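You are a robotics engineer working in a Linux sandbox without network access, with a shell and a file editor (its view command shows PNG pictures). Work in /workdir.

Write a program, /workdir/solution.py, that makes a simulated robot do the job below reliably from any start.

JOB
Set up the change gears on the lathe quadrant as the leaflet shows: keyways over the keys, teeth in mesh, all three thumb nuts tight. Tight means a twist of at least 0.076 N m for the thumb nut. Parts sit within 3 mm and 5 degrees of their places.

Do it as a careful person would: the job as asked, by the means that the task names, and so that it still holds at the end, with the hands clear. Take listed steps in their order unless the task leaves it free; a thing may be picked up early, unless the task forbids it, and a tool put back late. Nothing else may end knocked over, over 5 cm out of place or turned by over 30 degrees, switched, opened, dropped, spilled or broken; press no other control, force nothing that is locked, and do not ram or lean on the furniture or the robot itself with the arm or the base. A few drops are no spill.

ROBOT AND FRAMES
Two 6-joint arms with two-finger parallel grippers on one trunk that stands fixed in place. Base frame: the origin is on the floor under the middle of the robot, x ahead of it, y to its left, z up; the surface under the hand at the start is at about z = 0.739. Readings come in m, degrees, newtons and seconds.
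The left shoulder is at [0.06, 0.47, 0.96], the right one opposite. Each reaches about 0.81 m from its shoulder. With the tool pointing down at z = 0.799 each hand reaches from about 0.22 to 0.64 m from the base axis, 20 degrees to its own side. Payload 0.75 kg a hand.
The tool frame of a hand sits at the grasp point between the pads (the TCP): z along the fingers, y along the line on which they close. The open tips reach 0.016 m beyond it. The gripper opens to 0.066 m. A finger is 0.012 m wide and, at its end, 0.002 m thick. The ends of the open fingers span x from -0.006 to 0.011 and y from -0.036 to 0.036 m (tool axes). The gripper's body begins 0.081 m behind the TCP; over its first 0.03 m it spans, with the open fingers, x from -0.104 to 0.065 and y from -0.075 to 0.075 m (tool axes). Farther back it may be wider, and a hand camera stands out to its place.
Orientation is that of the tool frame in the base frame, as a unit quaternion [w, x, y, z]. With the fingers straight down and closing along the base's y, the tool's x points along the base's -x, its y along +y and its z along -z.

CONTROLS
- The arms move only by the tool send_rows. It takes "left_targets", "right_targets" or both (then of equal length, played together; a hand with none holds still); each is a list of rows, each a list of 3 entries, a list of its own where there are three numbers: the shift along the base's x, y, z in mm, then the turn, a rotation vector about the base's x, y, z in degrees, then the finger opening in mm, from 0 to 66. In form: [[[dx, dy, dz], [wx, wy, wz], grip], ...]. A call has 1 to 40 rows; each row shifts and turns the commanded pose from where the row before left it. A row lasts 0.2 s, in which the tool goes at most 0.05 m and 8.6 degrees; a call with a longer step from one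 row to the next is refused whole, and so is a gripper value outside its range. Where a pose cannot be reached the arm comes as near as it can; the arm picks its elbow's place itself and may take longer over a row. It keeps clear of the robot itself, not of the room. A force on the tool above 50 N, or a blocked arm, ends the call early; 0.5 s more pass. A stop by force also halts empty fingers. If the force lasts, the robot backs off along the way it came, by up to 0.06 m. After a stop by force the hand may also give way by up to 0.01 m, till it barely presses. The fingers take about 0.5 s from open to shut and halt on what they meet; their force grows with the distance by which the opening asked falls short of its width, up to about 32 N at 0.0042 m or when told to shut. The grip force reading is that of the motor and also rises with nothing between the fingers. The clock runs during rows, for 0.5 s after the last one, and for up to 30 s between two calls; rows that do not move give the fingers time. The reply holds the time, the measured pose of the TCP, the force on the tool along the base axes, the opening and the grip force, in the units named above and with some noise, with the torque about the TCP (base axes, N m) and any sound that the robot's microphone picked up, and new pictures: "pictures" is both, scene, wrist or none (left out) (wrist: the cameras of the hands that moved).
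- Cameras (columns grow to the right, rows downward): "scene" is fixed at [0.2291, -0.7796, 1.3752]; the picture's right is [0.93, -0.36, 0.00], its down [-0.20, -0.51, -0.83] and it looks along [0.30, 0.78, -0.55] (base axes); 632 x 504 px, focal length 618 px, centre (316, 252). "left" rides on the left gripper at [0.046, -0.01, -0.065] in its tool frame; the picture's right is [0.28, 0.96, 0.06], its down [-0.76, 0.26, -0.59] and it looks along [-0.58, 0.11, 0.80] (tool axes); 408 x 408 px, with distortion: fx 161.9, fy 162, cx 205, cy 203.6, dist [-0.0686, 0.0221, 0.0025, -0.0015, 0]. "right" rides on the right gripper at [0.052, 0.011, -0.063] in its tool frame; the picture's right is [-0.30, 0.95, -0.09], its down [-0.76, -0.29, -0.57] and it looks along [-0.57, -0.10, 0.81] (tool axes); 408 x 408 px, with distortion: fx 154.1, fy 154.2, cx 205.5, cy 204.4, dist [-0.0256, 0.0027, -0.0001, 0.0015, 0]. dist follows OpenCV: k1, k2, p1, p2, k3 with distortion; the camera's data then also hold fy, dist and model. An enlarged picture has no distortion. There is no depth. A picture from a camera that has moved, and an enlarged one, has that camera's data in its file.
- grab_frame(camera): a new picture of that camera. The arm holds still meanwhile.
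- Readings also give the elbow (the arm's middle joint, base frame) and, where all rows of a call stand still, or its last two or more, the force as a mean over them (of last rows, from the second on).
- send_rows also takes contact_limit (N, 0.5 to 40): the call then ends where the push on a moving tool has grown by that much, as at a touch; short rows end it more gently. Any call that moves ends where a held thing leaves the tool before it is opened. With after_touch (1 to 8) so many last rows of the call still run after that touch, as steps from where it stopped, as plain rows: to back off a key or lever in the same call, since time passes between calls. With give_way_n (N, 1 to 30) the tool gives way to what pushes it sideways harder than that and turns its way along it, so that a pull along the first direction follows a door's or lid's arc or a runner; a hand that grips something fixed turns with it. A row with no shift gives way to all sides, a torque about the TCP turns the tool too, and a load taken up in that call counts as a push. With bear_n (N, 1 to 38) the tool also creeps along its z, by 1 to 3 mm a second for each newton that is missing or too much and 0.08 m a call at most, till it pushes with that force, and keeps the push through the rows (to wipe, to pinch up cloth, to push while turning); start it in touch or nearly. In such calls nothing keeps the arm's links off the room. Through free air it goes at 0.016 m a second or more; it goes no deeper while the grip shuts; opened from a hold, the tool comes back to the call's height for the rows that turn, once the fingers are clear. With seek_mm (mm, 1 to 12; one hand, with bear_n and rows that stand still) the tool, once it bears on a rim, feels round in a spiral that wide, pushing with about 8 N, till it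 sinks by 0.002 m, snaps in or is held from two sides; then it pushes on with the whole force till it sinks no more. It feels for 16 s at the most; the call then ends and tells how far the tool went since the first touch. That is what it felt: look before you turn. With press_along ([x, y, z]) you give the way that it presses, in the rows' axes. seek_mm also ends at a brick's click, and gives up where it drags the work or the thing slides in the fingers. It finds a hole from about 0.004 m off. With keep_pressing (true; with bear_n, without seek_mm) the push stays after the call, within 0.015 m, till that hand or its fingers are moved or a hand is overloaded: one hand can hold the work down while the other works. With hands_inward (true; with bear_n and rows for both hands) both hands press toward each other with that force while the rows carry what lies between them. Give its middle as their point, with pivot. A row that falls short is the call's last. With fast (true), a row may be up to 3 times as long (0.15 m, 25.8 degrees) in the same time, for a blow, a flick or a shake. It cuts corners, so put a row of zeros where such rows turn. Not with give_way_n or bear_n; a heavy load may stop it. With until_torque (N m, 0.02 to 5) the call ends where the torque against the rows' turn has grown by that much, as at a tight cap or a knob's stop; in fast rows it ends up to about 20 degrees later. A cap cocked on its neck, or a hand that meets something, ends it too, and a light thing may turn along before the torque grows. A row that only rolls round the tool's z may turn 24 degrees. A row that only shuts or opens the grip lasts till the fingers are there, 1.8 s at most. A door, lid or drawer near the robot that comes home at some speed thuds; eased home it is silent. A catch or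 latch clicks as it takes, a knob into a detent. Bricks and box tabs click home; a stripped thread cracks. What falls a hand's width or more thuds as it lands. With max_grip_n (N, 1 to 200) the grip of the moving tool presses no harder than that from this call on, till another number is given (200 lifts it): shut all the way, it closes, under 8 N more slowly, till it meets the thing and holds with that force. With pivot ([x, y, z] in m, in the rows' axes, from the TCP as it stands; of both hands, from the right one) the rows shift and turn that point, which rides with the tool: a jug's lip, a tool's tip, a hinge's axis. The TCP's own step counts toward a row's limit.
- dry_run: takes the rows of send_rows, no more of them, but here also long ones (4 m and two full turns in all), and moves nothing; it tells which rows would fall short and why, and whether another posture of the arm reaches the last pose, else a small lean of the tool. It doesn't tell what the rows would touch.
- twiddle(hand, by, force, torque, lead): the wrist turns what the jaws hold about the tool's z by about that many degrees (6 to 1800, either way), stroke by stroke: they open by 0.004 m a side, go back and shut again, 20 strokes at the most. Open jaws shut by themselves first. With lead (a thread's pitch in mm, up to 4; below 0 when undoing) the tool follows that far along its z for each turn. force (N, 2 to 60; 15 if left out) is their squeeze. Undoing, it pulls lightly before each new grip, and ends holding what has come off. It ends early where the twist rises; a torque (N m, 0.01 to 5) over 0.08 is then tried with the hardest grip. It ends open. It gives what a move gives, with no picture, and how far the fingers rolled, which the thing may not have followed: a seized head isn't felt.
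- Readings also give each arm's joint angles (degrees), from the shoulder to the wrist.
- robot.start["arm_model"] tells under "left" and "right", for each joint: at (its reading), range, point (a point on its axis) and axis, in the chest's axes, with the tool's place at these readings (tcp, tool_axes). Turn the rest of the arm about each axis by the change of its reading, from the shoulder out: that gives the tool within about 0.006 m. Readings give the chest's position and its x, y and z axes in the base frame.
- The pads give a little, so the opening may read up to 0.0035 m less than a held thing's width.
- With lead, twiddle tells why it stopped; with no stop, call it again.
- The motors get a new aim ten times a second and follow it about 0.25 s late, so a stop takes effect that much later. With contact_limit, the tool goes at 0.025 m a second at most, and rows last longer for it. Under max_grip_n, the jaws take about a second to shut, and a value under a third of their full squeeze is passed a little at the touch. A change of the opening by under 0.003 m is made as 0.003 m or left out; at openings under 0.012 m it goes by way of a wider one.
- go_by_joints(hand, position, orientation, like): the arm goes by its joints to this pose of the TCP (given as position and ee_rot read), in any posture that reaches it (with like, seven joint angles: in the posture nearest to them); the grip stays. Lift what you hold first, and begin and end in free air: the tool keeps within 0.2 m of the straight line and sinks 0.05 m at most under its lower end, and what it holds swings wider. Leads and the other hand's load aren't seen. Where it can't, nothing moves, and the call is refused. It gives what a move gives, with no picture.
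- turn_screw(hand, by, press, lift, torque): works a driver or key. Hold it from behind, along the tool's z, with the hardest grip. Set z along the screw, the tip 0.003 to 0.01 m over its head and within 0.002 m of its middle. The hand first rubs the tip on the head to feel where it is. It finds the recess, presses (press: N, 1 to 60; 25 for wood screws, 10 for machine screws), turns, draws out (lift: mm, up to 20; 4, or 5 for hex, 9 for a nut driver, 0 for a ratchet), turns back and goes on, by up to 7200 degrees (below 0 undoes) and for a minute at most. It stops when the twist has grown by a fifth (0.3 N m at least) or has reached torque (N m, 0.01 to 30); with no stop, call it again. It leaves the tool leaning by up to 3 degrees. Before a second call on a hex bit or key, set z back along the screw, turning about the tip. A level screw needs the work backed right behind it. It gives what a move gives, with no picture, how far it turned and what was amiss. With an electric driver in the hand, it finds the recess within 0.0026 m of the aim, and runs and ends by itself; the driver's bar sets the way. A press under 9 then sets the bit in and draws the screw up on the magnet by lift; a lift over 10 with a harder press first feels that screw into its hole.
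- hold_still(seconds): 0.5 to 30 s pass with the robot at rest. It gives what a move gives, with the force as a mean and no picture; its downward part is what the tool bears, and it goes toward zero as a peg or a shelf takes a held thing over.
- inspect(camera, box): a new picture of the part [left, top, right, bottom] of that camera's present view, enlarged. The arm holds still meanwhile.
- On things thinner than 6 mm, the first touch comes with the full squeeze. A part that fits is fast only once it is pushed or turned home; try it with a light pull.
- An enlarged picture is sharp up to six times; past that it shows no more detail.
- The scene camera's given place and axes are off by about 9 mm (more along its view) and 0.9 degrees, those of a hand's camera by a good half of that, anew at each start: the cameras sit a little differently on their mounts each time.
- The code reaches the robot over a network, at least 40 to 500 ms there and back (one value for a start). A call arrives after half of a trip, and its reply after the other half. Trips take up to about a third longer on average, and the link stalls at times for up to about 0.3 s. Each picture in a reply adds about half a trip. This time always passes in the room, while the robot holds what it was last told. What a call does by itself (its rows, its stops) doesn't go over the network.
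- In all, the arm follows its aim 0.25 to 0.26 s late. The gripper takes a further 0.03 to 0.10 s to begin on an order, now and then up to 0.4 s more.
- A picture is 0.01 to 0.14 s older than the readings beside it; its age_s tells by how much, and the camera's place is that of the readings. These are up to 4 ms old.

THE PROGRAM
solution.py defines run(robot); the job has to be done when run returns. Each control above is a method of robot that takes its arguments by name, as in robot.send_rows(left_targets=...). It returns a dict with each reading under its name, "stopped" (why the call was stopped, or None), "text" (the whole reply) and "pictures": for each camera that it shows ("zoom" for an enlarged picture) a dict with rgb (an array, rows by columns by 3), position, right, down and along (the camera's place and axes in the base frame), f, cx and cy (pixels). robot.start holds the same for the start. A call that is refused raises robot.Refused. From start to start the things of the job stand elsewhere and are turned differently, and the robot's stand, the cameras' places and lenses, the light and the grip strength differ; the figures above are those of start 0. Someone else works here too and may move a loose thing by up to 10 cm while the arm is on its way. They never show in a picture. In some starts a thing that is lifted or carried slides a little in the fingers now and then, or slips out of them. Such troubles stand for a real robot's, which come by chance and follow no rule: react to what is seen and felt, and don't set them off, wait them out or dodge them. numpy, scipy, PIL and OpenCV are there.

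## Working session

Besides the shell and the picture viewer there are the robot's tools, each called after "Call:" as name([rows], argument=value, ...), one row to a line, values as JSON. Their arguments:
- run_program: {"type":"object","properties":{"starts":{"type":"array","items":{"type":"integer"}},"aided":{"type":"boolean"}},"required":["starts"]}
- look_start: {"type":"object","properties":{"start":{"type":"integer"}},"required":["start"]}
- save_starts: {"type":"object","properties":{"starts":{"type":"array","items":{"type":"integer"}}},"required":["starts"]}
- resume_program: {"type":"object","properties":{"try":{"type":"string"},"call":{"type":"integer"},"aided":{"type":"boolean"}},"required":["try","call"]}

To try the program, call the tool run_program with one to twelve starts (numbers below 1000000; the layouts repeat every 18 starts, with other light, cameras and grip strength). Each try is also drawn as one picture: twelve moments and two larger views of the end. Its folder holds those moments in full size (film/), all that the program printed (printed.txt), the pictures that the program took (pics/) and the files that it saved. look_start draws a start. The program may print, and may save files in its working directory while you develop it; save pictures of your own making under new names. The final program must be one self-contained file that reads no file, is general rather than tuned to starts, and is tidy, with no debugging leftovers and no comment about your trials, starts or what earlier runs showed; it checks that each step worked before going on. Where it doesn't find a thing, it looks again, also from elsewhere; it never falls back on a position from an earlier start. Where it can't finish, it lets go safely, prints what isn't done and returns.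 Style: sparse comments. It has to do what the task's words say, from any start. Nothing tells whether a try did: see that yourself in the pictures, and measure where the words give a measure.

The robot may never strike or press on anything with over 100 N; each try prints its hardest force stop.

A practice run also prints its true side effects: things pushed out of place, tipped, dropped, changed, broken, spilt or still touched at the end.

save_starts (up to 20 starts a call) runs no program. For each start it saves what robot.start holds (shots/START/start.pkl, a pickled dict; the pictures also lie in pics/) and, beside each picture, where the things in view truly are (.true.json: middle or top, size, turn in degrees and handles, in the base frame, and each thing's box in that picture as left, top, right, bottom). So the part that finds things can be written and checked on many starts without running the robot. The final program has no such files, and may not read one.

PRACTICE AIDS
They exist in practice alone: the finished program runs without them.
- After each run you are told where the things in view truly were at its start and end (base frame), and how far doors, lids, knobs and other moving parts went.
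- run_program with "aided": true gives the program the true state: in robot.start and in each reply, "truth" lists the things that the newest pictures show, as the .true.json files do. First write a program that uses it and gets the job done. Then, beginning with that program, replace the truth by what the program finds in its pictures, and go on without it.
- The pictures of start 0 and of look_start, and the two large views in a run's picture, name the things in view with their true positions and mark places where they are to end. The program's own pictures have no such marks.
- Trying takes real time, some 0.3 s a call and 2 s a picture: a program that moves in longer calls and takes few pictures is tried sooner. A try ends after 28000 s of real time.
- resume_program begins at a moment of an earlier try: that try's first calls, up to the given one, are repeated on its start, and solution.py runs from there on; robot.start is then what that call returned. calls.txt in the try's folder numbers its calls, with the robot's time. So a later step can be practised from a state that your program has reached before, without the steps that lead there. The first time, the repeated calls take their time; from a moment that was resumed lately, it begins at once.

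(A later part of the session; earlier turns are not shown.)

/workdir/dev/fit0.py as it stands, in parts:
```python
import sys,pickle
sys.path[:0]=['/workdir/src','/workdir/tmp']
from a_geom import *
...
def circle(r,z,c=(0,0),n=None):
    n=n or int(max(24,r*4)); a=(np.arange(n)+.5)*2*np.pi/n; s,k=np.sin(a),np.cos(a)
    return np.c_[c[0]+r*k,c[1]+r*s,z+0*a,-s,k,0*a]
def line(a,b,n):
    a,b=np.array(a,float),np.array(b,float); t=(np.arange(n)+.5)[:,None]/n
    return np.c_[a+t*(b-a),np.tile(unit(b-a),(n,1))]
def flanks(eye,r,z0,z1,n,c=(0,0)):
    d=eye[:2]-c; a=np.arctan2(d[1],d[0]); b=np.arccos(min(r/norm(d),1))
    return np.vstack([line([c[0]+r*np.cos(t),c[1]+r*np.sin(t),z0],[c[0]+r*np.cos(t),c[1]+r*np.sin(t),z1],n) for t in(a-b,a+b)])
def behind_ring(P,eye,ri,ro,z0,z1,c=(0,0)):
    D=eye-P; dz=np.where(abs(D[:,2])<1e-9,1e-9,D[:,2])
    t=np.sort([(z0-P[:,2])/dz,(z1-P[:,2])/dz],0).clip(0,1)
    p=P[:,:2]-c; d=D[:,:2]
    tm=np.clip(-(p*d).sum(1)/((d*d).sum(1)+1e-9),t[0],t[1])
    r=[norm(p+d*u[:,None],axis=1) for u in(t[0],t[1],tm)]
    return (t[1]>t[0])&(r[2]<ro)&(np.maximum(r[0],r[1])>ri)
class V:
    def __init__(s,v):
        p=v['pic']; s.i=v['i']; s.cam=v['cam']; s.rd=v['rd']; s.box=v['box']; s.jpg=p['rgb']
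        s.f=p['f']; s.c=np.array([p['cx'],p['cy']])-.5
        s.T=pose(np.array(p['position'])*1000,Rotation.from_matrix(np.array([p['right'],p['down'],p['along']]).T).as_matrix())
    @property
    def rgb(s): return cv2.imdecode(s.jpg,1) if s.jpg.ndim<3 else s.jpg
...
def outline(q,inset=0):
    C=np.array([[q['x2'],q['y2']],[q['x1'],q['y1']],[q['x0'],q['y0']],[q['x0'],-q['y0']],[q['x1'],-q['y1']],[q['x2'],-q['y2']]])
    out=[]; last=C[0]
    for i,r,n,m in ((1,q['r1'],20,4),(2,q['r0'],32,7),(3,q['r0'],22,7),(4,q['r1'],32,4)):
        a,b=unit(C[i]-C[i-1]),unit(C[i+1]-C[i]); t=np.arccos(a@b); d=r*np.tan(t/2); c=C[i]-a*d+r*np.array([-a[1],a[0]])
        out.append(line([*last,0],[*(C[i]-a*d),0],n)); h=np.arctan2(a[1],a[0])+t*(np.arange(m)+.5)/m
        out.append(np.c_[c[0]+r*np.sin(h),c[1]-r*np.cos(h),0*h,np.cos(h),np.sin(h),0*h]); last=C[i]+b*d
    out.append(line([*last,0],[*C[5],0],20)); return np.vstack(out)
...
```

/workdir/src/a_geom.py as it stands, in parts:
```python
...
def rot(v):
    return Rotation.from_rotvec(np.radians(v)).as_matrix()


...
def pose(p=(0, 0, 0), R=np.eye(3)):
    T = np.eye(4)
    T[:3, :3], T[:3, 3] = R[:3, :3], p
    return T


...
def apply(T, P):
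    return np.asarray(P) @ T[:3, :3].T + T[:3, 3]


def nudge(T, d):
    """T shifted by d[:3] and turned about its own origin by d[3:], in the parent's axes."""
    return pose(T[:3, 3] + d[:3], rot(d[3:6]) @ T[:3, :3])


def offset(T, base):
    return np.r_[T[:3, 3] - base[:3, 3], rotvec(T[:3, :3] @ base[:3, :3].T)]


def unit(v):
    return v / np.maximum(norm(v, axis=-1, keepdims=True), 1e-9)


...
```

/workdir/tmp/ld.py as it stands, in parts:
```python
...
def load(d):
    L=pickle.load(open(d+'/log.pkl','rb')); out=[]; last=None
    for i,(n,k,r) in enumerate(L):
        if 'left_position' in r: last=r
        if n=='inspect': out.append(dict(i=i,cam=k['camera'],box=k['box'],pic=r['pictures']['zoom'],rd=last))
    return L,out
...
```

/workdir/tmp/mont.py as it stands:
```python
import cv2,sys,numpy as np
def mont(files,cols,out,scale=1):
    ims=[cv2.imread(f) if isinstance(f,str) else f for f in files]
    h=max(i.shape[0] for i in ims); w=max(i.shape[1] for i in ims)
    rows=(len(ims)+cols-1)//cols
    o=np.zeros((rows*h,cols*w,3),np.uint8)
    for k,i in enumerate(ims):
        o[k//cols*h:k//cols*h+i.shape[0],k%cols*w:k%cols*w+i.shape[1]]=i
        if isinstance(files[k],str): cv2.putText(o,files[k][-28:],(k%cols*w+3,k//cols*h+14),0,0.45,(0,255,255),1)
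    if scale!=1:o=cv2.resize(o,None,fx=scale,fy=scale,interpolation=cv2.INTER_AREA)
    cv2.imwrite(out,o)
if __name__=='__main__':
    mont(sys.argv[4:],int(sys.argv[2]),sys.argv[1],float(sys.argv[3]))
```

View /workdir/tmp/a.png

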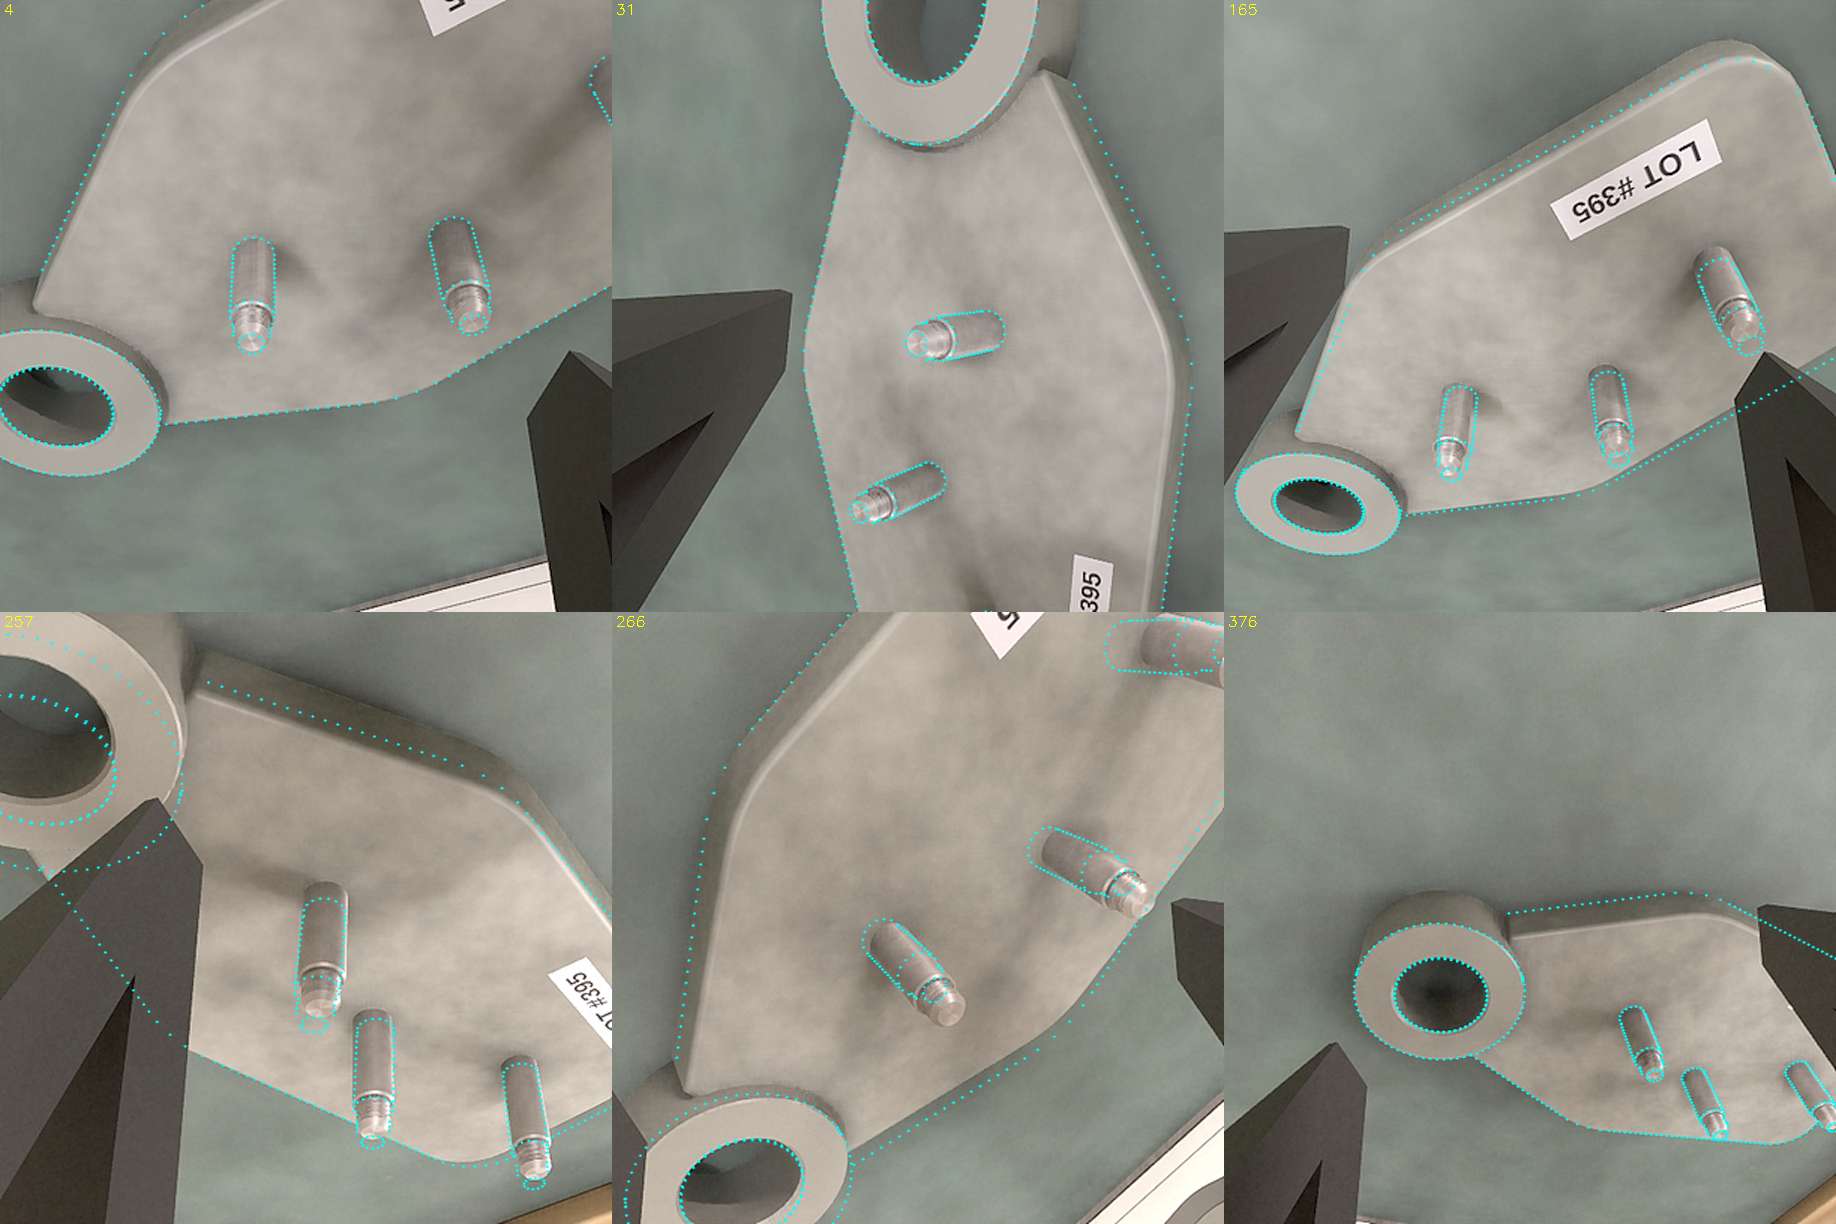

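```bash
cd /workdir; cat > src/b_vision.py <<'EOF'
from a_geom import *
#---


# ---------------------------------------------------------------- fitting shapes to pictures

class View:
    """An undistorted picture. `T` is the camera's pose as told, `hidden` marks pixels to ignore."""

    def __init__(self, pic):
        self.rgb, self.f = pic["rgb"], pic["f"]
        self.c = np.array([pic["cx"], pic["cy"]]) - 0.5
        self.size = np.array(self.rgb.shape[1::-1])
        axes = np.array([pic["right"], pic["down"], pic["along"]]).T
        self.T = pose(np.array(pic["position"]) * 1000, Rotation.from_matrix(axes).as_matrix())
        self.hidden = np.zeros(self.rgb.shape[:2], np.uint8)
        log = np.log(cv2.GaussianBlur(self.rgb.astype(np.float32), (0, 0), 0.8) + 20)
        self.tone = cv2.transform(log, np.float32([[.3, .55, .15], [1.2, -1.2, 0], [.4, .4, -.8]]))
        self.maps = {}

    def uv(self, P):
        return self.f * P[..., :2] / np.maximum(P[..., 2:], 1.0) + self.c

    def rays(self, uv):
        d = (np.asarray(uv, float) - self.c) / self.f
        return unit(np.concatenate([d, np.ones_like(d[..., :1])], -1))

    def shows(self, uv):
        i = np.clip(uv, 0, self.size - 1).round().astype(int)
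        return ((uv > 2) & (uv < self.size - 3)).all(-1) & (self.hidden[i[..., 1], i[..., 0]] == 0)

    def sample(self, uv, image=None):
        grid = np.float32(uv).reshape(-1, uv.shape[-2], 2)
        out = cv2.remap(self.tone if image is None else image, grid, None, cv2.INTER_LINEAR,
                        borderMode=cv2.BORDER_REPLICATE)
        return out.reshape(uv.shape[:-1] + out.shape[2:])

    def project(self, T, edges):
        P = apply(T, edges[:, :3])
        uv = self.uv(P)
        t = unit(self.uv(P + 0.01 * edges[:, 3:6] @ T[:3, :3].T) - uv)
        return P, uv, np.c_[-t[:, 1], t[:, 0]]

    def edge_maps(self, step):
        """Evidence for an edge in each of eight directions, on a grid of `step` pixels."""
        if step not in self.maps:
            tone = cv2.GaussianBlur(self.tone, (0, 0), 0.3 * step)
            gx, gy = cv2.Sobel(tone, -1, 1, 0) / 8, cv2.Sobel(tone, -1, 0, 1) / 8
            xx, xy, yy = (cv2.transform(g, np.ones((1, 3))) for g in (gx * gx, gx * gy, gy * gy))
            power, maps = xx + yy + 1e-9, []
            for a in np.arange(8) * np.pi / 8:
                c, s = float(np.cos(a)), float(np.sin(a))
                share = (c * c * xx + 2 * c * s * xy + s * s * yy) / power
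                m = cv2.pow(share, 6) * power / (power + 0.015 ** 2)
                m = cv2.GaussianBlur(m, (0, 0), 0.5 * step) - 0.7 * cv2.blur(m, (8 * step + 9,) * 2)
                maps.append((m * (self.hidden == 0))[::step, ::step])
            self.maps[step] = np.array(maps)
        return self.maps[step]

    def nearest_edges(self, uv, normals, reach):
        """Distance along each normal to the likeliest edge, and how clear that edge is."""
        k = np.arange(-reach - 1.5, reach + 1.6, 0.5)
        grid = uv[:, None] + normals[:, None] * k[:, None]
        along = 1.5 * np.c_[normals[:, 1], -normals[:, 0]][:, None]
        left, mid, right = (self.sample(grid + j * along) for j in (-1, 0, 1))
        profile = (left + mid + right) / 3
        slope = norm(profile[:, 2:] - profile[:, :-2], axis=2)
        askew = norm(right - left, axis=2)[:, 2:-2] / 3
        a, b, c = slope[:, :-2], slope[:, 1:-1], slope[:, 2:]
        peak = (b >= a) & (b > c)
        at = np.where(peak, k[2:-2] + 0.25 * (a - c) / np.minimum(a - 2 * b + c, -1e-9), 0)
        clear = peak * b * b / (b * b + 0.02 ** 2 + 6 * askew ** 2)
        best = np.arange(len(uv)), (clear * np.exp(-0.5 * (at / (0.6 * reach)) ** 2)).argmax(1)
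        return at[best], clear[best] * self.shows(uv)

    def support(self, T, edges, blur=0.9):
        _, uv, normals = self.project(T, edges)
        d, w = self.nearest_edges(uv, normals, 2 * blur)
        return w * np.exp(-0.5 * (d / blur) ** 2), self.shows(uv)


def slide(view, T, edges, reach, step):
    """Scores of the shape's outline for every shift of up to `reach` grid cells."""
    maps = view.edge_maps(step)
    _, uv, normals = view.project(T, edges)
    bins = np.round(np.arctan2(normals[:, 1], normals[:, 0]) * 8 / np.pi).astype(int) % 8
    n = 2 * reach + 1
    total = np.zeros((n, n), np.float32)
    for (x, y), k in zip((np.round(uv / step).astype(int) - reach).tolist(), bins.tolist()):
        x0, y0, x1, y1 = max(x, 0), max(y, 0), min(x + n, maps.shape[2]), min(y + n, maps.shape[1])
        if x0 < x1 and y0 < y1:
            total[y0 - y:y1 - y, x0 - x:x1 - x] += maps[k, y0:y1, x0:x1]
    return total / len(edges)


def shifted(view, T, pixels, depth):
    return pose(np.r_[pixels, 0] * depth / view.f) @ T


def refine(views, edges, T, guess, stiffness, reaches):
    for reach in reaches:
        rows = []
        for view in views:
            P, uv, normals = view.project(T, edges)
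            d, w = view.nearest_edges(uv, normals, reach)
            G = np.c_[normals * view.f, -(normals * (uv - view.c)).sum(1)] / np.maximum(P[:, 2:], 1)
            rows.append(np.c_[G, np.radians(np.cross(P - T[:3, 3], G)), d, w])
        rows = np.vstack(rows)
        J, d, x, noise = rows[:, :6], rows[:, 6], np.zeros(6), max(0.4 * reach, 0.8)
        pull = stiffness @ offset(T, guess)
        for _ in range(4):
            w = rows[:, 7] / (1 + ((d - J @ x) / noise) ** 2) ** 2 / (2 * noise) ** 2
            x = np.linalg.solve(J.T @ (J * w[:, None]) + stiffness, J.T @ (w * d) - pull)
        T = nudge(T, x)
    return T, J.T @ (J * w[:, None])


class Fit:
    """A shape's pose in the camera's frame, with the share of its outline in view and borne out."""

    def __init__(self, views, edges, T, info):
        hits, shown = (np.concatenate(x) for x in zip(*(v.support(T, edges) for v in views)))
        self.T, self.info, self.views = T, info, views
        self.seen, self.score = shown.mean(), hits.sum() / (shown.sum() + 10)
        self.merit = (hits - 0.15 * shown).mean()


def spread(T, shift, tilt, turn=0.01, depth=None):
    """Covariance of a pose: `tilt` and `turn` about the shape's own axes, `depth` along the view."""
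    ray, axis = unit(T[:3, 3]), T[:3, 2]
    C = np.diag([shift ** 2] * 3 + [tilt ** 2] * 3).astype(float)
    C[:3, :3] += ((depth or shift) ** 2 - shift ** 2) * np.outer(ray, ray)
    C[3:, 3:] += (turn ** 2 - tilt ** 2) * np.outer(axis, axis)
    return C


def locate(views, shape, guess, cov, tries=30, keep=4):
    """Best pose of a shape near `guess`, in pictures taken from one place."""
    view, edges, stiffness = views[0], shape(inv(guess)[:3, 3]), inv(cov)
    P = apply(guess, edges[:, :3])
    inside = ((view.uv(P) > -60) & (view.uv(P) < view.size + 60)).all(1) & (P[:, 2] > 15)
    if inside.sum() < 12:
        return Fit(views, edges, guess, np.zeros((6, 6)))
    depth, few = np.median(P[inside, 2]), edges[inside][::1 + inside.sum() // 220]
    pixels = min(2.5 * np.sqrt(min(cov[0, 0], cov[1, 1])) * view.f / depth + 6, 200)
    step, found = 2 if pixels < 50 else 3, []
    reach = int(pixels / step)
    draws = np.random.default_rng(1).standard_normal((tries, 6)) @ np.linalg.cholesky(cov).T
    ray = unit(guess[:3, 3])
    draws[:, :3], draws[0] = np.outer(draws[:, :3] @ ray, ray), 0
    k = np.arange(-reach, reach + 1) / reach
    fade = 1 - 0.1 * (k[:, None] ** 2 + k ** 2)
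    for d in draws:
        T = nudge(guess, d)
        _, top, _, at = cv2.minMaxLoc(slide(view, T, few, reach, step) * fade)
        found.append((top, shifted(view, T, (np.array(at) - reach) * step, depth)))
    found.sort(key=lambda f: -f[0])
    fits = [Fit([view], few, *refine([view], few, T, guess, stiffness, (6, 4, 3, 2)))
            for T in [guess] + [f[1] for f in found[:keep]]]
    T = max(fits, key=lambda f: f.merit - 0.002 * offset(f.T, guess) @ stiffness @ offset(f.T, guess)).T
    edges = shape(inv(T)[:3, 3])
    return Fit(views, edges, *refine(views, edges, T, guess, stiffness, (4, 2.5, 2, 2)))
EOF
cat > dev/fit1.py <<'EOF'
import os; os.environ['OPENBLAS_NUM_THREADS']='1'
import sys,pickle
sys.path[:0]=['/workdir/src','/workdir/tmp']
from b_vision import *
from mont import mont
from fit0 import circle,line,flanks,behind_ring,outline
def mk(v):
    p=dict(v['pic']); 
    if p['rgb'].ndim<3: p['rgb']=cv2.imdecode(p['rgb'],1)
    w=View(p); w.i=v['i']; w.cam=v['cam']; w.rd=v['rd']; return w
def darkmask(w): w.hidden=cv2.dilate(cv2.morphologyEx((w.rgb.max(2)<62).astype(np.uint8),cv2.MORPH_OPEN,np.ones((9,9))),np.ones((9,9)))
def draw(v,T,model,z=2,im=None,col=(255,255,0)):
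    if im is None:
        im=cv2.resize(np.ascontiguousarray(v.rgb[:,:,::-1]),None,fx=z,fy=z,interpolation=cv2.INTER_CUBIC)
        im=(255*(im/255.)**.7).astype(np.uint8)
    E=model(inv(T)[:3,3]); P,u,n=v.project(T,E)
    for q in u[v.shows(u)]: cv2.circle(im,tuple((((q+.5)*z-.5)*16).astype(int).tolist()),10,col,-1,cv2.LINE_AA,4)
    cv2.putText(im,str(getattr(v,'i','')),(3,14),0,.5,(0,255,255),1)
    return im
def vis(M):
    def f(eye): E,m=M(eye); return E[m]
    return f
def bundle(VV,q,mkm,keys,rounds=4,L=2,sig=3.,tilt=3,turn=3):
    q0=dict(q)
    for rd in range(rounds):
        H=np.eye(len(keys))/sig**2; g=np.array([q0[k]-q[k] for k in keys])/sig**2; M=mkm(q); Ms=[mkm({**q,k:q[k]+.01}) for k in keys]; sc=[]
        for v in VV:
            eye=inv(v.Q)[:3,3]; E,idx=M(eye); S=inv(spread(v.Q,10,tilt,turn))
            v.Q,_=refine([v],E[idx],v.Q,getattr(v,'G',v.Q),S,(L+1,L)); P,u,n=v.project(v.Q,E[idx]); r,w=v.nearest_edges(u,n,L); tu=u+n*r[:,None]
            def res(M,T): return ((tu-v.uv(apply(T,M(eye)[0][idx,:3])))*n).sum(1)
            A=np.array([(r-res(m,v.Q))/.01 for m in Ms]).T; B=np.array([(r-res(M,nudge(v.Q,e*.01)))/.01 for e in np.eye(6)]).T
            W=(w/(1+(r/(L*.5))**2)**2)[:,None]; K=A.T@(W*B)@inv(B.T@(W*B)+S)
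            H+=A.T@(W*A)-K@B.T@(W*A); g+=A.T@(W[:,0]*r)-K@B.T@(W[:,0]*r); v.sc=Fit([v],E[idx],v.Q,0).score
        dx=np.linalg.solve(H,g)
        for k,d in zip(keys,dx): q[k]+=d*1.4
        print(round(np.mean([v.sc for v in VV]),3),end=' ')
    print({k:round(float(x),2) for k,x in q.items()})
def quad(q):
    O=outline(q); N=np.c_[O[:,4],-O[:,3],O[:,5]]; S=[(q['ax'],q['ay']),(q['bx'],q['by']),(q['cx'],q['cy'])]; B=(q['bossx'],0)
    lc=[(q['l0'],q['l2']),(q['l1'],q['l2']),(q['l1'],q['l3']),(q['l0'],q['l3'])]
    lab=np.vstack([line([*lc[i-1],q['h']+.1],[*lc[i],q['h']+.1],[4,10][i%2]) for i in range(4)])
    def m(eye):
        D=eye-O[:,:3]; dn=(D*N).sum(1); near=dn>0; fr=q['fil']; cz=q['h']-fr; v=unit(np.c_[dn+fr,eye[2]-cz+0*dn])
        top=O.copy(); top[:,:3]+=N*np.where(near,-q['ni'],fr*(v[:,1]-1))[:,None]; top[:,2]=np.where(near,q['nz'],cz-fr*v[:,0])
        E=[O,top,lab,circle(q['bossr'],q['bh'],B,72),circle(q['holer'],q['bh2'],B,48),flanks(eye,q['bossr'],2,q['bh']-1,5,B)]
        for c in S:
            E+=[flanks(eye,q['sr'],q['h']+1,q['sh']-1,12,c),flanks(eye,q['tr'],q['sh']+3,q['th']-2,3,c),circle(q['sr'],q['h'],c,16),circle(q['tipr'],q['th'],c,12),circle(q['sr']-.1,q['sh'],c,16)]
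        E=np.vstack(E); P=E[:,:3]
        hid=behind_ring(P,eye,q['holer']+.3,q['bossr']-.3,0,q['bh2']-.3,B)
        hid[:len(O)]|=~near; hid[len(O):]|=(P[len(O):,2]<q['h']-4)&(P[len(O):,0]<72)
        for c in S: hid|=behind_ring(P,eye,-1,q['sr']-.3,q['h'],q['sh']-.3,c)|behind_ring(P,eye,-1,q['tr']-.3,q['h'],q['th']-1.5,c)
        return E,~hid
    return m
EOF
cat > dev/fitq.py <<'EOF'
from fit1 import *
import time
st,DD=pickle.load(open('/workdir/tmp/d007.pkl','rb'))
DD=[v for v in DD if v['i']<166 or 213<v['i']<377]
q=dict(x0=-111,y0=44,x1=1.5,y1=58.2,x2=66.5,y2=26.9,r0=18,r1=42,h=16,fil=1.5,ni=.3,nz=15,ax=-76.4,ay=-1.9,bx=-32.5,by=14.1,cx=8.7,cy=-7.8,bossx=82,bossr=29,bh=22,holer=16,bh2=21.5,sr=5,sh=39.5,tr=4,th=49,tipr=2.7,l0=-91,l1=-51,l2=-40,l3=-28)
s=1.055
TQ=pose([550,23,739],rot(-81*Z))
def loc(d,q):
    v=mk(d); darkmask(v); T=inv(v.T)@TQ; T[:3,3]/=s
    f=locate([v],vis(quad(q)),T,spread(T,8,2.5,2.5),60,5); v.Q=f.T; v.sc=f.score; v.maps={}; return v
t=time.time()
sel=[loc(d,q) for d in DD if d['i']<80 or 213<d['i']<291]
print((time.time()-t)/len(sel),np.percentile([v.sc for v in sel],[0,5,10,25,50,75]))
sel=sorted(sel,key=lambda v:-v.sc)[:60]
bundle(sel,q,quad,[k for k in q if k not in('x0','bossx')],3,5)
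bundle(sel,q,quad,[k for k in q if k not in('x0','bossx')],5)
del sel
VV=[loc(d,q) for d in DD]
print(np.percentile([v.sc for v in VV],[0,5,10,25,50,75]))
pickle.dump((q,[(v.i,v.cam,v.T,v.Q,v.sc,v.rd,v.f) for v in VV]),open('/workdir/tmp/qposes.pkl','wb'))
mont([draw(v,v.Q,vis(quad(q)),1.5) for v in VV if v.i in(165,257,266)],3,'/workdir/tmp/a.png')
EOF
cd dev; time python3 fitq.py
```

```text
0.08774875448300289 [0.37398854 0.46077228 0.61802082 0.6657022  0.69656934 0.71934527]
0.722 0.735 0.737 {'x0': -111.0, 'y0': 44.08, 'x1': 1.57, 'y1': 58.08, 'x2': 66.4, 'y2': 26.7, 'r0': 18.42, 'r1': 41.38, 'h': 16.47, 'fil': 1.74, 'ni': 0.16, 'nz': 15.04, 'ax': -76.41, 'ay': -1.79, 'bx': -32.49, 'by': 14.16, 'cx': 8.75, 'cy': -7.81, 'bossx': 82.0, 'bossr': 29.07, 'bh': 21.99, 'holer': 15.88, 'bh2': 21.43, 'sr': 4.95, 'sh': 40.16, 'tr': 3.91, 'th': 47.78, 'tipr': 2.96, 'l0': -91.14, 'l1': -50.59, 'l2': -39.63, 'l3': -28.32}
0.738 0.742 0.742 0.742 0.741 {'x0': -111.0, 'y0': 44.07, 'x1': 1.5, 'y1': 58.19, 'x2': 66.43, 'y2': 26.77, 'r0': 18.5, 'r1': 42.0, 'h': 16.47, 'fil': 2.06, 'ni': 0.26, 'nz': 14.76, 'ax': -76.49, 'ay': -1.88, 'bx': -32.58, 'by': 14.11, 'cx': 8.67, 'cy': -7.83, 'bossx': 82.0, 'bossr': 29.11, 'bh': 21.89, 'holer': 15.9, 'bh2': 21.32, 'sr': 5.03, 'sh': 39.84, 'tr': 3.98, 'th': 47.62, 'tipr': 2.93, 'l0': -91.1, 'l1': -50.51, 'l2': -39.72, 'l3': -28.79}
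[0.35815722 0.64146792 0.65905232 0.67191614 0.70907402 0.72891228]
real	1m0.803s
user	0m59.134s
sys	0m1.491s
```

View /workdir/tmp/a.png

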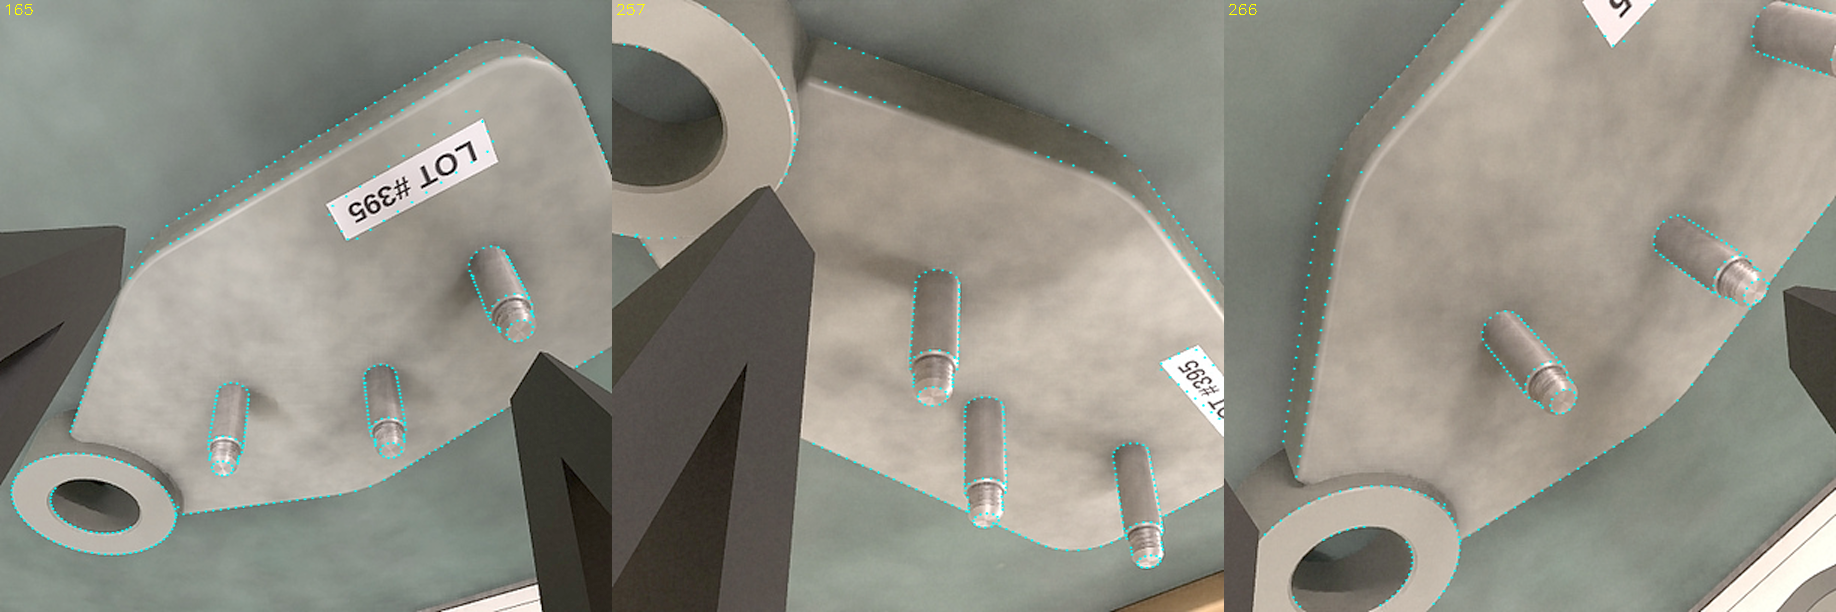

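```bash
cd /workdir/dev; python3 - <<'EOF'
import re
s=open('fit1.py').read()
s=s.replace("""lc=[(q['l0'],q['l2']),(q['l1'],q['l2']),(q['l1'],q['l3']),(q['l0'],q['l3'])]""","""lc=[(rot(q['la']*Z)@[a*q['lw'],b*q['lh'],0])[:2]+[q['lx'],q['ly']] for a,b in((-1,-1),(1,-1),(1,1),(-1,1))]""")
open('fit1.py','w').write(s)
s=open('fitq.py').read()
s=re.sub(r"q=dict\(.*\)\n","q={'x0': -111.0, 'y0': 44.07, 'x1': 1.5, 'y1': 58.19, 'x2': 66.43, 'y2': 26.77, 'r0': 18.5, 'r1': 42.0, 'h': 16.47, 'fil': 2.06, 'ni': 0.26, 'nz': 14.76, 'ax': -76.49, 'ay': -1.88, 'bx': -32.58, 'by': 14.11, 'cx': 8.67, 'cy': -7.83, 'bossx': 82.0, 'bossr': 29.11, 'bh': 21.89, 'holer': 15.9, 'bh2': 21.32, 'sr': 5.03, 'sh': 39.84, 'tr': 3.98, 'th': 47.62, 'tipr': 2.93,'la':-7,'lw':20,'lh':6.5,'lx':-70.8,'ly':-33}\n",s,1)
open('fitq.py','w').write(s)
EOF
python3 fitq.py
cat > kin.py <<'EOF'
from fit1 import *
from scipy.optimize import least_squares
np.set_printoptions(precision=2,suppress=True,linewidth=200)
IDX=[0,1,3,4,5,6]
class Kin:
    def __init__(s,st,h):
        m=st['arm_model'][h]; s.h=h; C=pose(np.array(st['chest position'])*1000,np.array(st['chest axes']).T)
        s.at=np.array(m['at'])[IDX]; s.pt=apply(C,np.array(m['point'])[IDX]*1000); s.ax=unit(np.array(m['axis'])[IDX]@C[:3,:3].T)
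        s.T0=C@pose(np.array(m['tcp'])*1000,Rotation.from_matrix(np.array(m['tool_axes']).T).as_matrix())
    def fk(s,q,jac=False):
        T=np.eye(4); A=[];P=[]
        for a,p,d in zip(s.ax,s.pt,q-s.at):
            A.append(T[:3,:3]@a); P.append(apply(T,p)); R=rot(a*d); T=T@pose(p-R@p,R)
        T=T@s.T0; A=np.array(A); P=np.array(P)
        if jac: return T,np.c_[np.radians(np.cross(A,T[:3,3]-P)),A].T,A,P
        return T
    def read(s,r):
        q=r[s.h+'_ee_rot']; return pose(np.array(r[s.h+'_position'])*1000,Rotation.from_quat(list(q[1:])+[q[0]]).as_matrix())
    def q(s,r): return np.array(r[s.h+'_joint angles'])[IDX]
    def ik(s,T,q):
        for i in range(4):
            F,J,_,_=s.fk(q,True); q=q+np.linalg.solve(J,offset(T,F))
        return q
EOF
cat > an1.py <<'EOF'
from kin import *
st,_=pickle.load(open('/workdir/tmp/d007.pkl','rb')); q,D=pickle.load(open('/workdir/tmp/qposes.pkl','rb'))
TQ=pose([550,23,740],rot(-81*Z))
for h in ['left','right']:
    K=Kin(st,h); d=[x for x in D if x[1]==h]
    print('fk-read',np.abs([offset(K.fk(K.q(x[5])),K.read(x[5])) for x in d]).max(0))
    M=inv(K.read(d[0][5]))@d[0][2]
    print('mount std',np.std([offset(inv(K.read(x[5]))@x[2],M) for x in d],0))
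    for n,(i,c,T,Q,sc,rd,f) in enumerate(d):
        Q=Q.copy(); Q[:3,3]*=1.055; tool=TQ@inv(Q)@inv(M); told=T@inv(M); qq=K.ik(told,K.q(rd))
        if h=='left' and ((n<52 and n%4<2 and n<30) or 52<=n<94 and n%2==0): print(i,'%.2f'%sc,qq.round(1),offset(tool,told),K.ik(tool,qq)-qq)
EOF
python3 an1.py
```

```text
0.08016760991169856 [0.3548633  0.5164684  0.66436838 0.7097183  0.72907907 0.7471217 ]
0.75 0.759 0.762 {'x0': -111.0, 'y0': 44.07, 'x1': 1.54, 'y1': 58.14, 'x2': 66.41, 'y2': 26.73, 'r0': 18.47, 'r1': 41.57, 'h': 16.45, 'fil': 1.94, 'ni': 0.19, 'nz': 14.99, 'ax': -76.4, 'ay': -1.84, 'bx': -32.5, 'by': 14.15, 'cx': 8.72, 'cy': -7.8, 'bossx': 82.0, 'bossr': 29.08, 'bh': 21.93, 'holer': 15.89, 'bh2': 21.36, 'sr': 4.97, 'sh': 40.02, 'tr': 3.95, 'th': 47.69, 'tipr': 2.95, 'la': -6.95, 'lw': 20.24, 'lh': 5.59, 'lx': -70.73, 'ly': -33.09}
0.763 0.766 0.767 0.766 0.766 {'x0': -111.0, 'y0': 44.09, 'x1': 1.5, 'y1': 58.2, 'x2': 66.44, 'y2': 26.78, 'r0': 18.57, 'r1': 41.86, 'h': 16.4, 'fil': 2.11, 'ni': 0.29, 'nz': 14.68, 'ax': -76.46, 'ay': -1.91, 'bx': -32.57, 'by': 14.08, 'cx': 8.66, 'cy': -7.83, 'bossx': 82.0, 'bossr': 29.12, 'bh': 21.84, 'holer': 15.91, 'bh2': 21.25, 'sr': 5.03, 'sh': 39.79, 'tr': 3.99, 'th': 47.57, 'tipr': 2.93, 'la': -6.99, 'lw': 20.21, 'lh': 5.62, 'lx': -70.75, 'ly': -33.11}
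[0.36069499 0.65512461 0.66376018 0.68284554 0.73260307 0.75263973]
fk-read [0.74 0.76 0.78 0.16 0.15 0.17]
mount std [0.19 0.22 0.22 0.09 0.08 0.06]
3 0.74 [44.3 50.9 43.8  0.4 78.   2.6] [-3.07 -7.7   0.45  2.76 -4.96 -0.44] [ 2.65 -0.59  1.33 -5.91 -2.11  2.85]
4 0.45 [44.3 50.9 43.8  0.4 78.   2.6] [ 0.79 -6.59  2.74  2.18 -2.95 -0.27] [ 1.65  1.16 -2.62 -3.85  0.97  1.65]
9 0.74 [42.4 40.9 65.4  0.9 65.  -0.5] [-3.92 -7.67  0.82  2.78 -4.61 -1.39] [ 2.75 -0.51  1.05 -5.98 -1.84  3.17]
10 0.74 [42.4 40.9 65.4  0.9 65.  -0.5] [-4.19 -7.71  0.38  2.82 -4.91 -1.43] [ 2.86 -0.64  1.41 -6.28 -2.24  3.36]
15 0.69 [45.6 52.9 44.3 -0.2 84.  43.2] [-2.07 -8.79  0.22  2.82 -4.84 -0.8 ] [ 2.66  0.22 -0.29 -5.49 -1.04  2.6 ]
16 0.75 [45.6 52.9 44.3 -0.2 84.  43.2] [-2.33 -8.71 -0.39  2.85 -5.12 -0.76] [ 2.75 -0.02  0.31 -5.72 -1.55  2.8 ]
21 0.71 [49.7 44.  65.8 -5.7 47.2 90.3] [ -6.68 -14.49   3.16   1.87  -4.22  -2.06] [ 2.73  0.56 -1.02 -6.04 -0.41  3.02]
22 0.76 [49.7 44.  65.8 -5.7 47.2 90.3] [ -6.86 -14.57   3.02   1.93  -4.31  -2.01] [ 2.8   0.57 -0.98 -6.25 -0.43  3.23]
27 0.73 [ 46.4  48.7  55.7  -3.7  53.7 126. ] [ -3.49 -13.44   3.46   2.26  -4.1   -1.6 ] [ 2.48  0.9  -1.84 -5.63  0.06  2.42]
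28 0.80 [ 46.4  48.7  55.7  -3.7  53.7 126. ] [ -3.98 -13.17   3.36   2.17  -4.29  -1.61] [ 2.53  0.62 -1.21 -5.82 -0.46  2.6 ]
33 0.76 [ 43.8  46.6  60.8  -2.5  48.2 162.5] [ -3.1  -12.7    3.89   2.21  -3.84  -1.95] [ 2.28  0.55 -1.29 -5.43 -0.28  2.15]
34 0.76 [ 43.8  46.6  60.8  -2.4  48.2 162.5] [ -3.56 -12.5    3.81   2.17  -4.03  -1.95] [ 2.34  0.35 -0.82 -5.64 -0.68  2.34]
39 0.80 [ 46.3  57.   40.9  -2.8  63.5 164.8] [ -1.72 -11.33   2.93   2.2   -4.42  -0.99] [ 2.3   0.93 -1.8  -5.52 -0.31  2.19]
40 0.76 [ 46.3  57.   41.   -2.8  63.5 164.8] [ -1.63 -11.2    2.96   2.12  -4.33  -1.03] [ 2.24  0.9  -1.77 -5.36 -0.33  2.07]
45 0.70 [43.3 51.6 46.2  0.3 74.8 31.4] [-3.1  -8.94  0.86  2.9  -4.71 -0.72] [ 2.69 -0.15  0.4  -5.85 -1.44  2.87]
46 0.45 [43.3 51.6 46.2  0.3 74.8 31.4] [ 0.62 -9.58  6.24  3.12 -2.34 -0.42] [ 1.96  2.92 -6.78 -4.11  4.42  1.83]
81 0.73 [41.5 53.5 44.3  0.8 79.6 -1.1] [-3.35 -6.88 -0.22  3.08 -4.99 -0.73] [ 2.68 -1.03  2.23 -5.89 -2.66  2.92]
85 0.74 [41.5 55.  42.   0.8 80.6 -1.1] [-3.11 -6.89 -0.09  3.11 -5.03 -0.65] [ 2.67 -1.05  2.26 -5.93 -2.67  2.9 ]
89 0.74 [41.5 54.9 44.1  0.8 79.3 -1.1] [-2.99 -7.07  0.08  3.12 -4.95 -0.83] [ 2.67 -0.87  1.86 -5.88 -2.4   2.89]
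93 0.74 [41.7 53.5 47.1  0.8 77.9 -0.9] [-2.99 -7.21 -0.27  3.12 -4.98 -0.93] [ 2.71 -0.73  1.65 -5.92 -2.31  3.  ]
97 0.74 [41.7 53.6 46.3  0.8 78.6 -0.9] [-2.94 -7.04  0.02  3.08 -4.89 -0.91] [ 2.66 -0.76  1.64 -5.81 -2.25  2.87]
101 0.74 [41.3 52.8 48.5  0.8 77.2 -1.1] [-3.01 -6.92 -0.01  3.13 -4.91 -1.01] [ 2.68 -0.79  1.7  -5.88 -2.3   2.95]
105 0.74 [41.3 52.9 47.3  0.8 78.1 -1.1] [-3.01 -6.77  0.17  3.08 -4.93 -0.97] [ 2.66 -0.9   1.88 -5.85 -2.41  2.86]
109 0.72 [41.8 53.4 44.8  0.8 79.4 -0.8] [-2.81 -6.95  0.07  3.   -4.96 -0.76] [ 2.63 -0.88  1.88 -5.83 -2.46  2.83]
113 0.73 [41.8 53.5 44.9  0.8 79.4 -0.8] [-3.06 -6.94 -0.21  3.05 -4.94 -0.75] [ 2.66 -0.87  1.91 -5.84 -2.45  2.9 ]
117 0.73 [41.8 53.3 45.2  0.8 79.5 -0.8] [-2.93 -7.17 -0.11  3.11 -5.   -0.77] [ 2.7  -0.78  1.73 -5.92 -2.35  2.94]
121 0.74 [41.8 53.4 45.6  0.8 79.2 -0.8] [-2.74 -6.91 -0.02  3.09 -4.98 -0.82] [ 2.65 -0.8   1.74 -5.89 -2.35  2.89]
125 0.73 [41.8 53.4 45.8  0.8 78.5 -0.8] [-3.16 -7.06 -0.13  3.06 -4.97 -0.85] [ 2.68 -0.86  1.89 -5.89 -2.45  2.92]
129 0.72 [42.1 54.3 43.  -0.4 81.6  0.1] [-2.84 -7.11  0.3   3.07 -5.   -0.69] [ 2.67 -0.85  1.84 -5.84 -2.35  2.91]
133 0.74 [42.6 56.1 41.9 -1.  82.   0.7] [-2.95 -7.4   0.39  3.   -5.06 -0.8 ] [ 2.69 -0.87  1.88 -5.8  -2.38  2.91]
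137 0.75 [41.4 53.  48.2  2.5 76.2 -1. ] [-3.41 -6.88 -0.34  3.07 -4.9  -0.97] [ 2.68 -0.88  1.86 -5.88 -2.47  2.92]
141 0.73 [41.5 54.4 42.8  2.2 82.  -0.8] [-2.9  -6.77 -0.56  3.19 -4.94 -0.61] [ 2.67 -0.86  1.84 -5.84 -2.4   2.86]
145 0.75 [41.1 56.2 41.8  2.4 82.2 -1.1] [-2.82 -6.66 -0.66  3.2  -4.91 -0.72] [ 2.63 -0.93  1.98 -5.77 -2.5   2.79]
149 0.73 [42.  52.9 48.2 -0.3 76.  -0.3] [-3.21 -7.52  0.13  2.99 -4.99 -1.04] [ 2.71 -0.76  1.73 -5.94 -2.37  3.01]
153 0.73 [42.1 53.1 45.5  0.8 79.2  1.1] [-2.99 -7.06  0.06  3.03 -4.94 -0.79] [ 2.66 -0.81  1.74 -5.84 -2.33  2.87]
157 0.74 [42.  53.1 45.5  0.8 78.9  1.8] [-3.14 -7.21 -0.21  3.02 -4.99 -0.79] [ 2.69 -0.84  1.87 -5.88 -2.47  2.93]
161 0.74 [42.1 53.1 45.5  0.8 78.8 -2.1] [-3.15 -7.15 -0.03  3.07 -4.95 -0.79] [ 2.69 -0.8   1.74 -5.89 -2.32  2.91]
fk-read [0.68 0.7  0.82 0.19 0.14 0.17]
mount std [0.2  0.19 0.26 0.07 0.08 0.08]<stdin>:6: DeprecationWarning: 'count' is passed as positional argument
```

```bash
cd /workdir/dev; cat > an2.py <<'EOF'
from kin import *
st,_=pickle.load(open('/workdir/tmp/d007.pkl','rb')); q,D=pickle.load(open('/workdir/tmp/qposes.pkl','rb'))
TQ=pose([550,23,740],rot(-81*Z))
for h in ['left','right']:
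    K=Kin(st,h); d=[x for x in D if x[1]==h and x[4]>.62]
    Ms=[inv(K.read(x[5]))@x[2] for x in d]; M=nudge(Ms[0],np.mean([offset(m,Ms[0]) for m in Ms],0))
    Q=[K.ik(x[2]@inv(M),K.q(x[5])) for x in d]
    G=[]
    for qq in Q:
        T,J,A,P=K.fk(qq,True); ms=[((P[1]+P[2])/2,1.4,2),((P[2]+P[3])/2,1.0,3),(P[3],.45,4),(P[4],.4,5),(apply(T,[-10,0,-100]),.7,6)]
        G.append(np.array([sum(np.cross(c-P[j],[0,0,-9.81e-3*m])@A[j] for c,m,n in ms if j<n) for j in range(6)]))
    print('grav',np.mean(G,0),np.std(G,0))
    def res(x,sig,full=False):
        x=x*sig; r=[]
        for qq,g,v in zip(Q,G,d):
            C=K.fk(qq+x[:6]+x[18:24]*g)@nudge(M,x[6:12]); P=inv(C)@nudge(TQ,x[12:18]); O=v[3].copy(); O[:3,3]*=1.055+x[24]
            e=offset(O,P); r.append(np.r_[C[:3,:3]@e[:3],C[:3,:3]@e[3:]])
        if full: return np.array(r)
        return np.r_[(np.array(r)/[.15,.15,.15,.1,.1,.1]).ravel(),x/sig]
    for name,sig in (('joints+mount+Q',[3]*6+[3]*3+[.4]*3+[1,1,1,.05,.05,.5]+[1e-6]*6+[.003]),('+flex',[3]*6+[3]*3+[.4]*3+[1,1,1,.05,.05,.5]+[1e-6,.3,.3,2,2,2]+[.003]),('+base',[3]*6+[3]*3+[.4]*3+[10,10,10,2,2,2]+[1e-6,.3,.3,2,2,2]+[.03]),('+tool',[3]*6+[10]*3+[4]*3+[10,10,10,2,2,2]+[1e-6,.3,.3,2,2,2]+[.03])):
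        sig=np.array(sig,float); o=least_squares(res,np.zeros(25),args=(sig,),max_nfev=6); x=o.x*sig; r=res(o.x,sig,True)
        print(h,name,'rms',r.std(0),'cost',round(o.cost),'\n  j',x[:6],'m',x[6:12],'Q',x[12:18],'flex',x[18:24],'s %.4f'%x[24])
    print(r[-46::3])
EOF
python3 an2.py
```

```text
grav [ 0.   13.69  5.12 -0.01  0.14  0.  ] [0.   0.54 0.06 0.05 0.07 0.01]
left joints+mount+Q rms [0.13 0.11 0.13 0.05 0.08 0.03] cost 144 
  j [ 2.15  0.2   0.21 -5.31 -1.91  1.33] m [ 1.82 -1.77 -1.31 -0.33 -0.05 -0.  ] Q [ 0.92 -0.4  -0.49 -0.11  0.07 -0.89] flex [-0.  0.  0.  0. -0.  0.] s -0.0030
left +flex rms [0.13 0.1  0.13 0.05 0.08 0.03] cost 138 
  j [ 2.16 -0.16  0.21 -5.3  -1.85  1.34] m [ 1.79 -1.78 -0.79 -0.32 -0.06 -0.  ] Q [ 0.66 -0.17 -0.04 -0.1   0.08 -0.88] flex [-0.    0.01  0.03  0.39  0.06  0.34] s -0.0026
left +base rms [0.13 0.1  0.12 0.05 0.08 0.03] cost 131 
  j [ 1.91 -0.47  0.28 -5.29 -1.85  1.37] m [ 1.82 -1.78 -0.71 -0.32 -0.06 -0.01] Q [ 3.29  1.25  3.02 -0.31 -0.09 -0.6 ] flex [0.   0.01 0.02 0.21 0.07 0.43] s -0.0022
left +tool rms [0.13 0.1  0.12 0.05 0.08 0.03] cost 130 
  j [ 1.91 -0.49  0.29 -5.29 -1.85  0.59] m [ 1.67 -2.42 -0.74 -0.32 -0.06 -0.78] Q [ 3.31  1.23  3.16 -0.31 -0.1  -0.6 ] flex [0.   0.01 0.02 0.2  0.06 0.44] s -0.0021
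[[ 0.36 -0.19 -0.01  0.05  0.04  0.02]
 [ 0.24 -0.06  0.14  0.04  0.04  0.01]
 [ 0.09 -0.    0.12 -0.01  0.02  0.  ]
 [-0.15  0.12  0.18 -0.04  0.03 -0.05]
 [-0.09  0.08  0.06  0.   -0.02 -0.01]
 [ 0.02 -0.08 -0.24  0.03 -0.    0.03]
 [ 0.12  0.   -0.15 -0.01 -0.1  -0.  ]
 [-0.16  0.08  0.05 -0.02  0.03 -0.02]
 [ 0.07  0.02 -0.04  0.   -0.03 -0.02]
 [ 0.   -0.08 -0.06  0.   -0.01 -0.04]
 [ 0.04 -0.12 -0.17 -0.04  0.02 -0.04]
 [-0.02 -0.04  0.05 -0.01 -0.02 -0.02]
 [-0.22 -0.07 -0.04 -0.04 -0.03 -0.04]
 [-0.   -0.02 -0.11  0.04 -0.02  0.  ]
 [-0.06 -0.14  0.07  0.04 -0.09 -0.02]
 [-0.02 -0.02  0.05 -0.03  0.1  -0.  ]]
grav [ 0.   13.95  5.21 -0.01  0.14  0.  ] [0.   0.37 0.06 0.05 0.06 0.01]
right joints+mount+Q rms [0.16 0.14 0.21 0.08 0.06 0.09] cost 312 
  j [ 0.17  0.18 -0.31 -0.65  0.99 -1.89] m [ 1.95 -4.23  5.64  0.07  0.58  0.04] Q [-1.2  -0.98  0.15 -0.14 -0.22 -0.49] flex [-0. -0.  0.  0. -0.  0.] s -0.0008
right +flex rms [0.16 0.13 0.2  0.08 0.06 0.1 ] cost 291 
  j [ 0.16  0.9  -0.51 -0.63  0.93 -1.92] m [ 2.04 -4.23  4.79  0.07  0.56  0.04] Q [-0.97 -0.75 -0.94 -0.13 -0.2  -0.47] flex [-0.   -0.03  0.01 -0.2  -0.37  0.81] s -0.0012
right +base rms [0.16 0.13 0.2  0.08 0.06 0.1 ] cost 274 
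  j [ 0.22  0.71 -0.33 -0.67  0.91 -1.96] m [ 2.05 -4.24  5.12  0.07  0.55  0.04] Q [-0.88 -0.07  0.2  -0.09 -0.34 -0.38] flex [-0.   -0.03 -0.03 -0.18 -0.24  0.77] s -0.0007
right +tool rms [0.16 0.13 0.2  0.08 0.06 0.1 ] cost 271 
  j [ 0.22  0.73 -0.32 -0.68  0.9  -0.98] m [ 2.15 -5.15  5.25  0.08  0.55 -0.93] Q [-0.88 -0.06 -0.09 -0.09 -0.34 -0.38] flex [-0.   -0.03 -0.03 -0.14 -0.21  0.73] s -0.0007
[[-0.08  0.1  -0.07  0.07 -0.03  0.06]
 [ 0.04  0.19  0.08 -0.04 -0.   -0.13]
 [ 0.13 -0.24  0.35 -0.05  0.06 -0.06]
 [ 0.11 -0.   -0.06  0.02  0.01 -0.02]
 [-0.05  0.03 -0.16  0.02 -0.02 -0.01]
 [ 0.15  0.17  0.02 -0.01 -0.03 -0.01]
 [-0.06  0.08  0.23  0.03  0.05 -0.03]
 [-0.26 -0.26  0.06 -0.17 -0.05 -0.21]
 [ 0.11  0.16 -0.12 -0.06 -0.09 -0.11]
 [ 0.23  0.22 -0.01  0.01 -0.11 -0.06]
 [-0.23 -0.22 -0.01  0.01  0.04  0.01]
 [ 0.03 -0.22  0.14 -0.    0.01 -0.07]
 [ 0.23  0.14  0.19 -0.01  0.02 -0.09]
 [-0.04 -0.19  0.16 -0.08  0.08 -0.15]
 [-0.06 -0.23 -0.01 -0.11 -0.05 -0.16]
 [-0.17  0.09 -0.08  0.01  0.13  0.05]]
```

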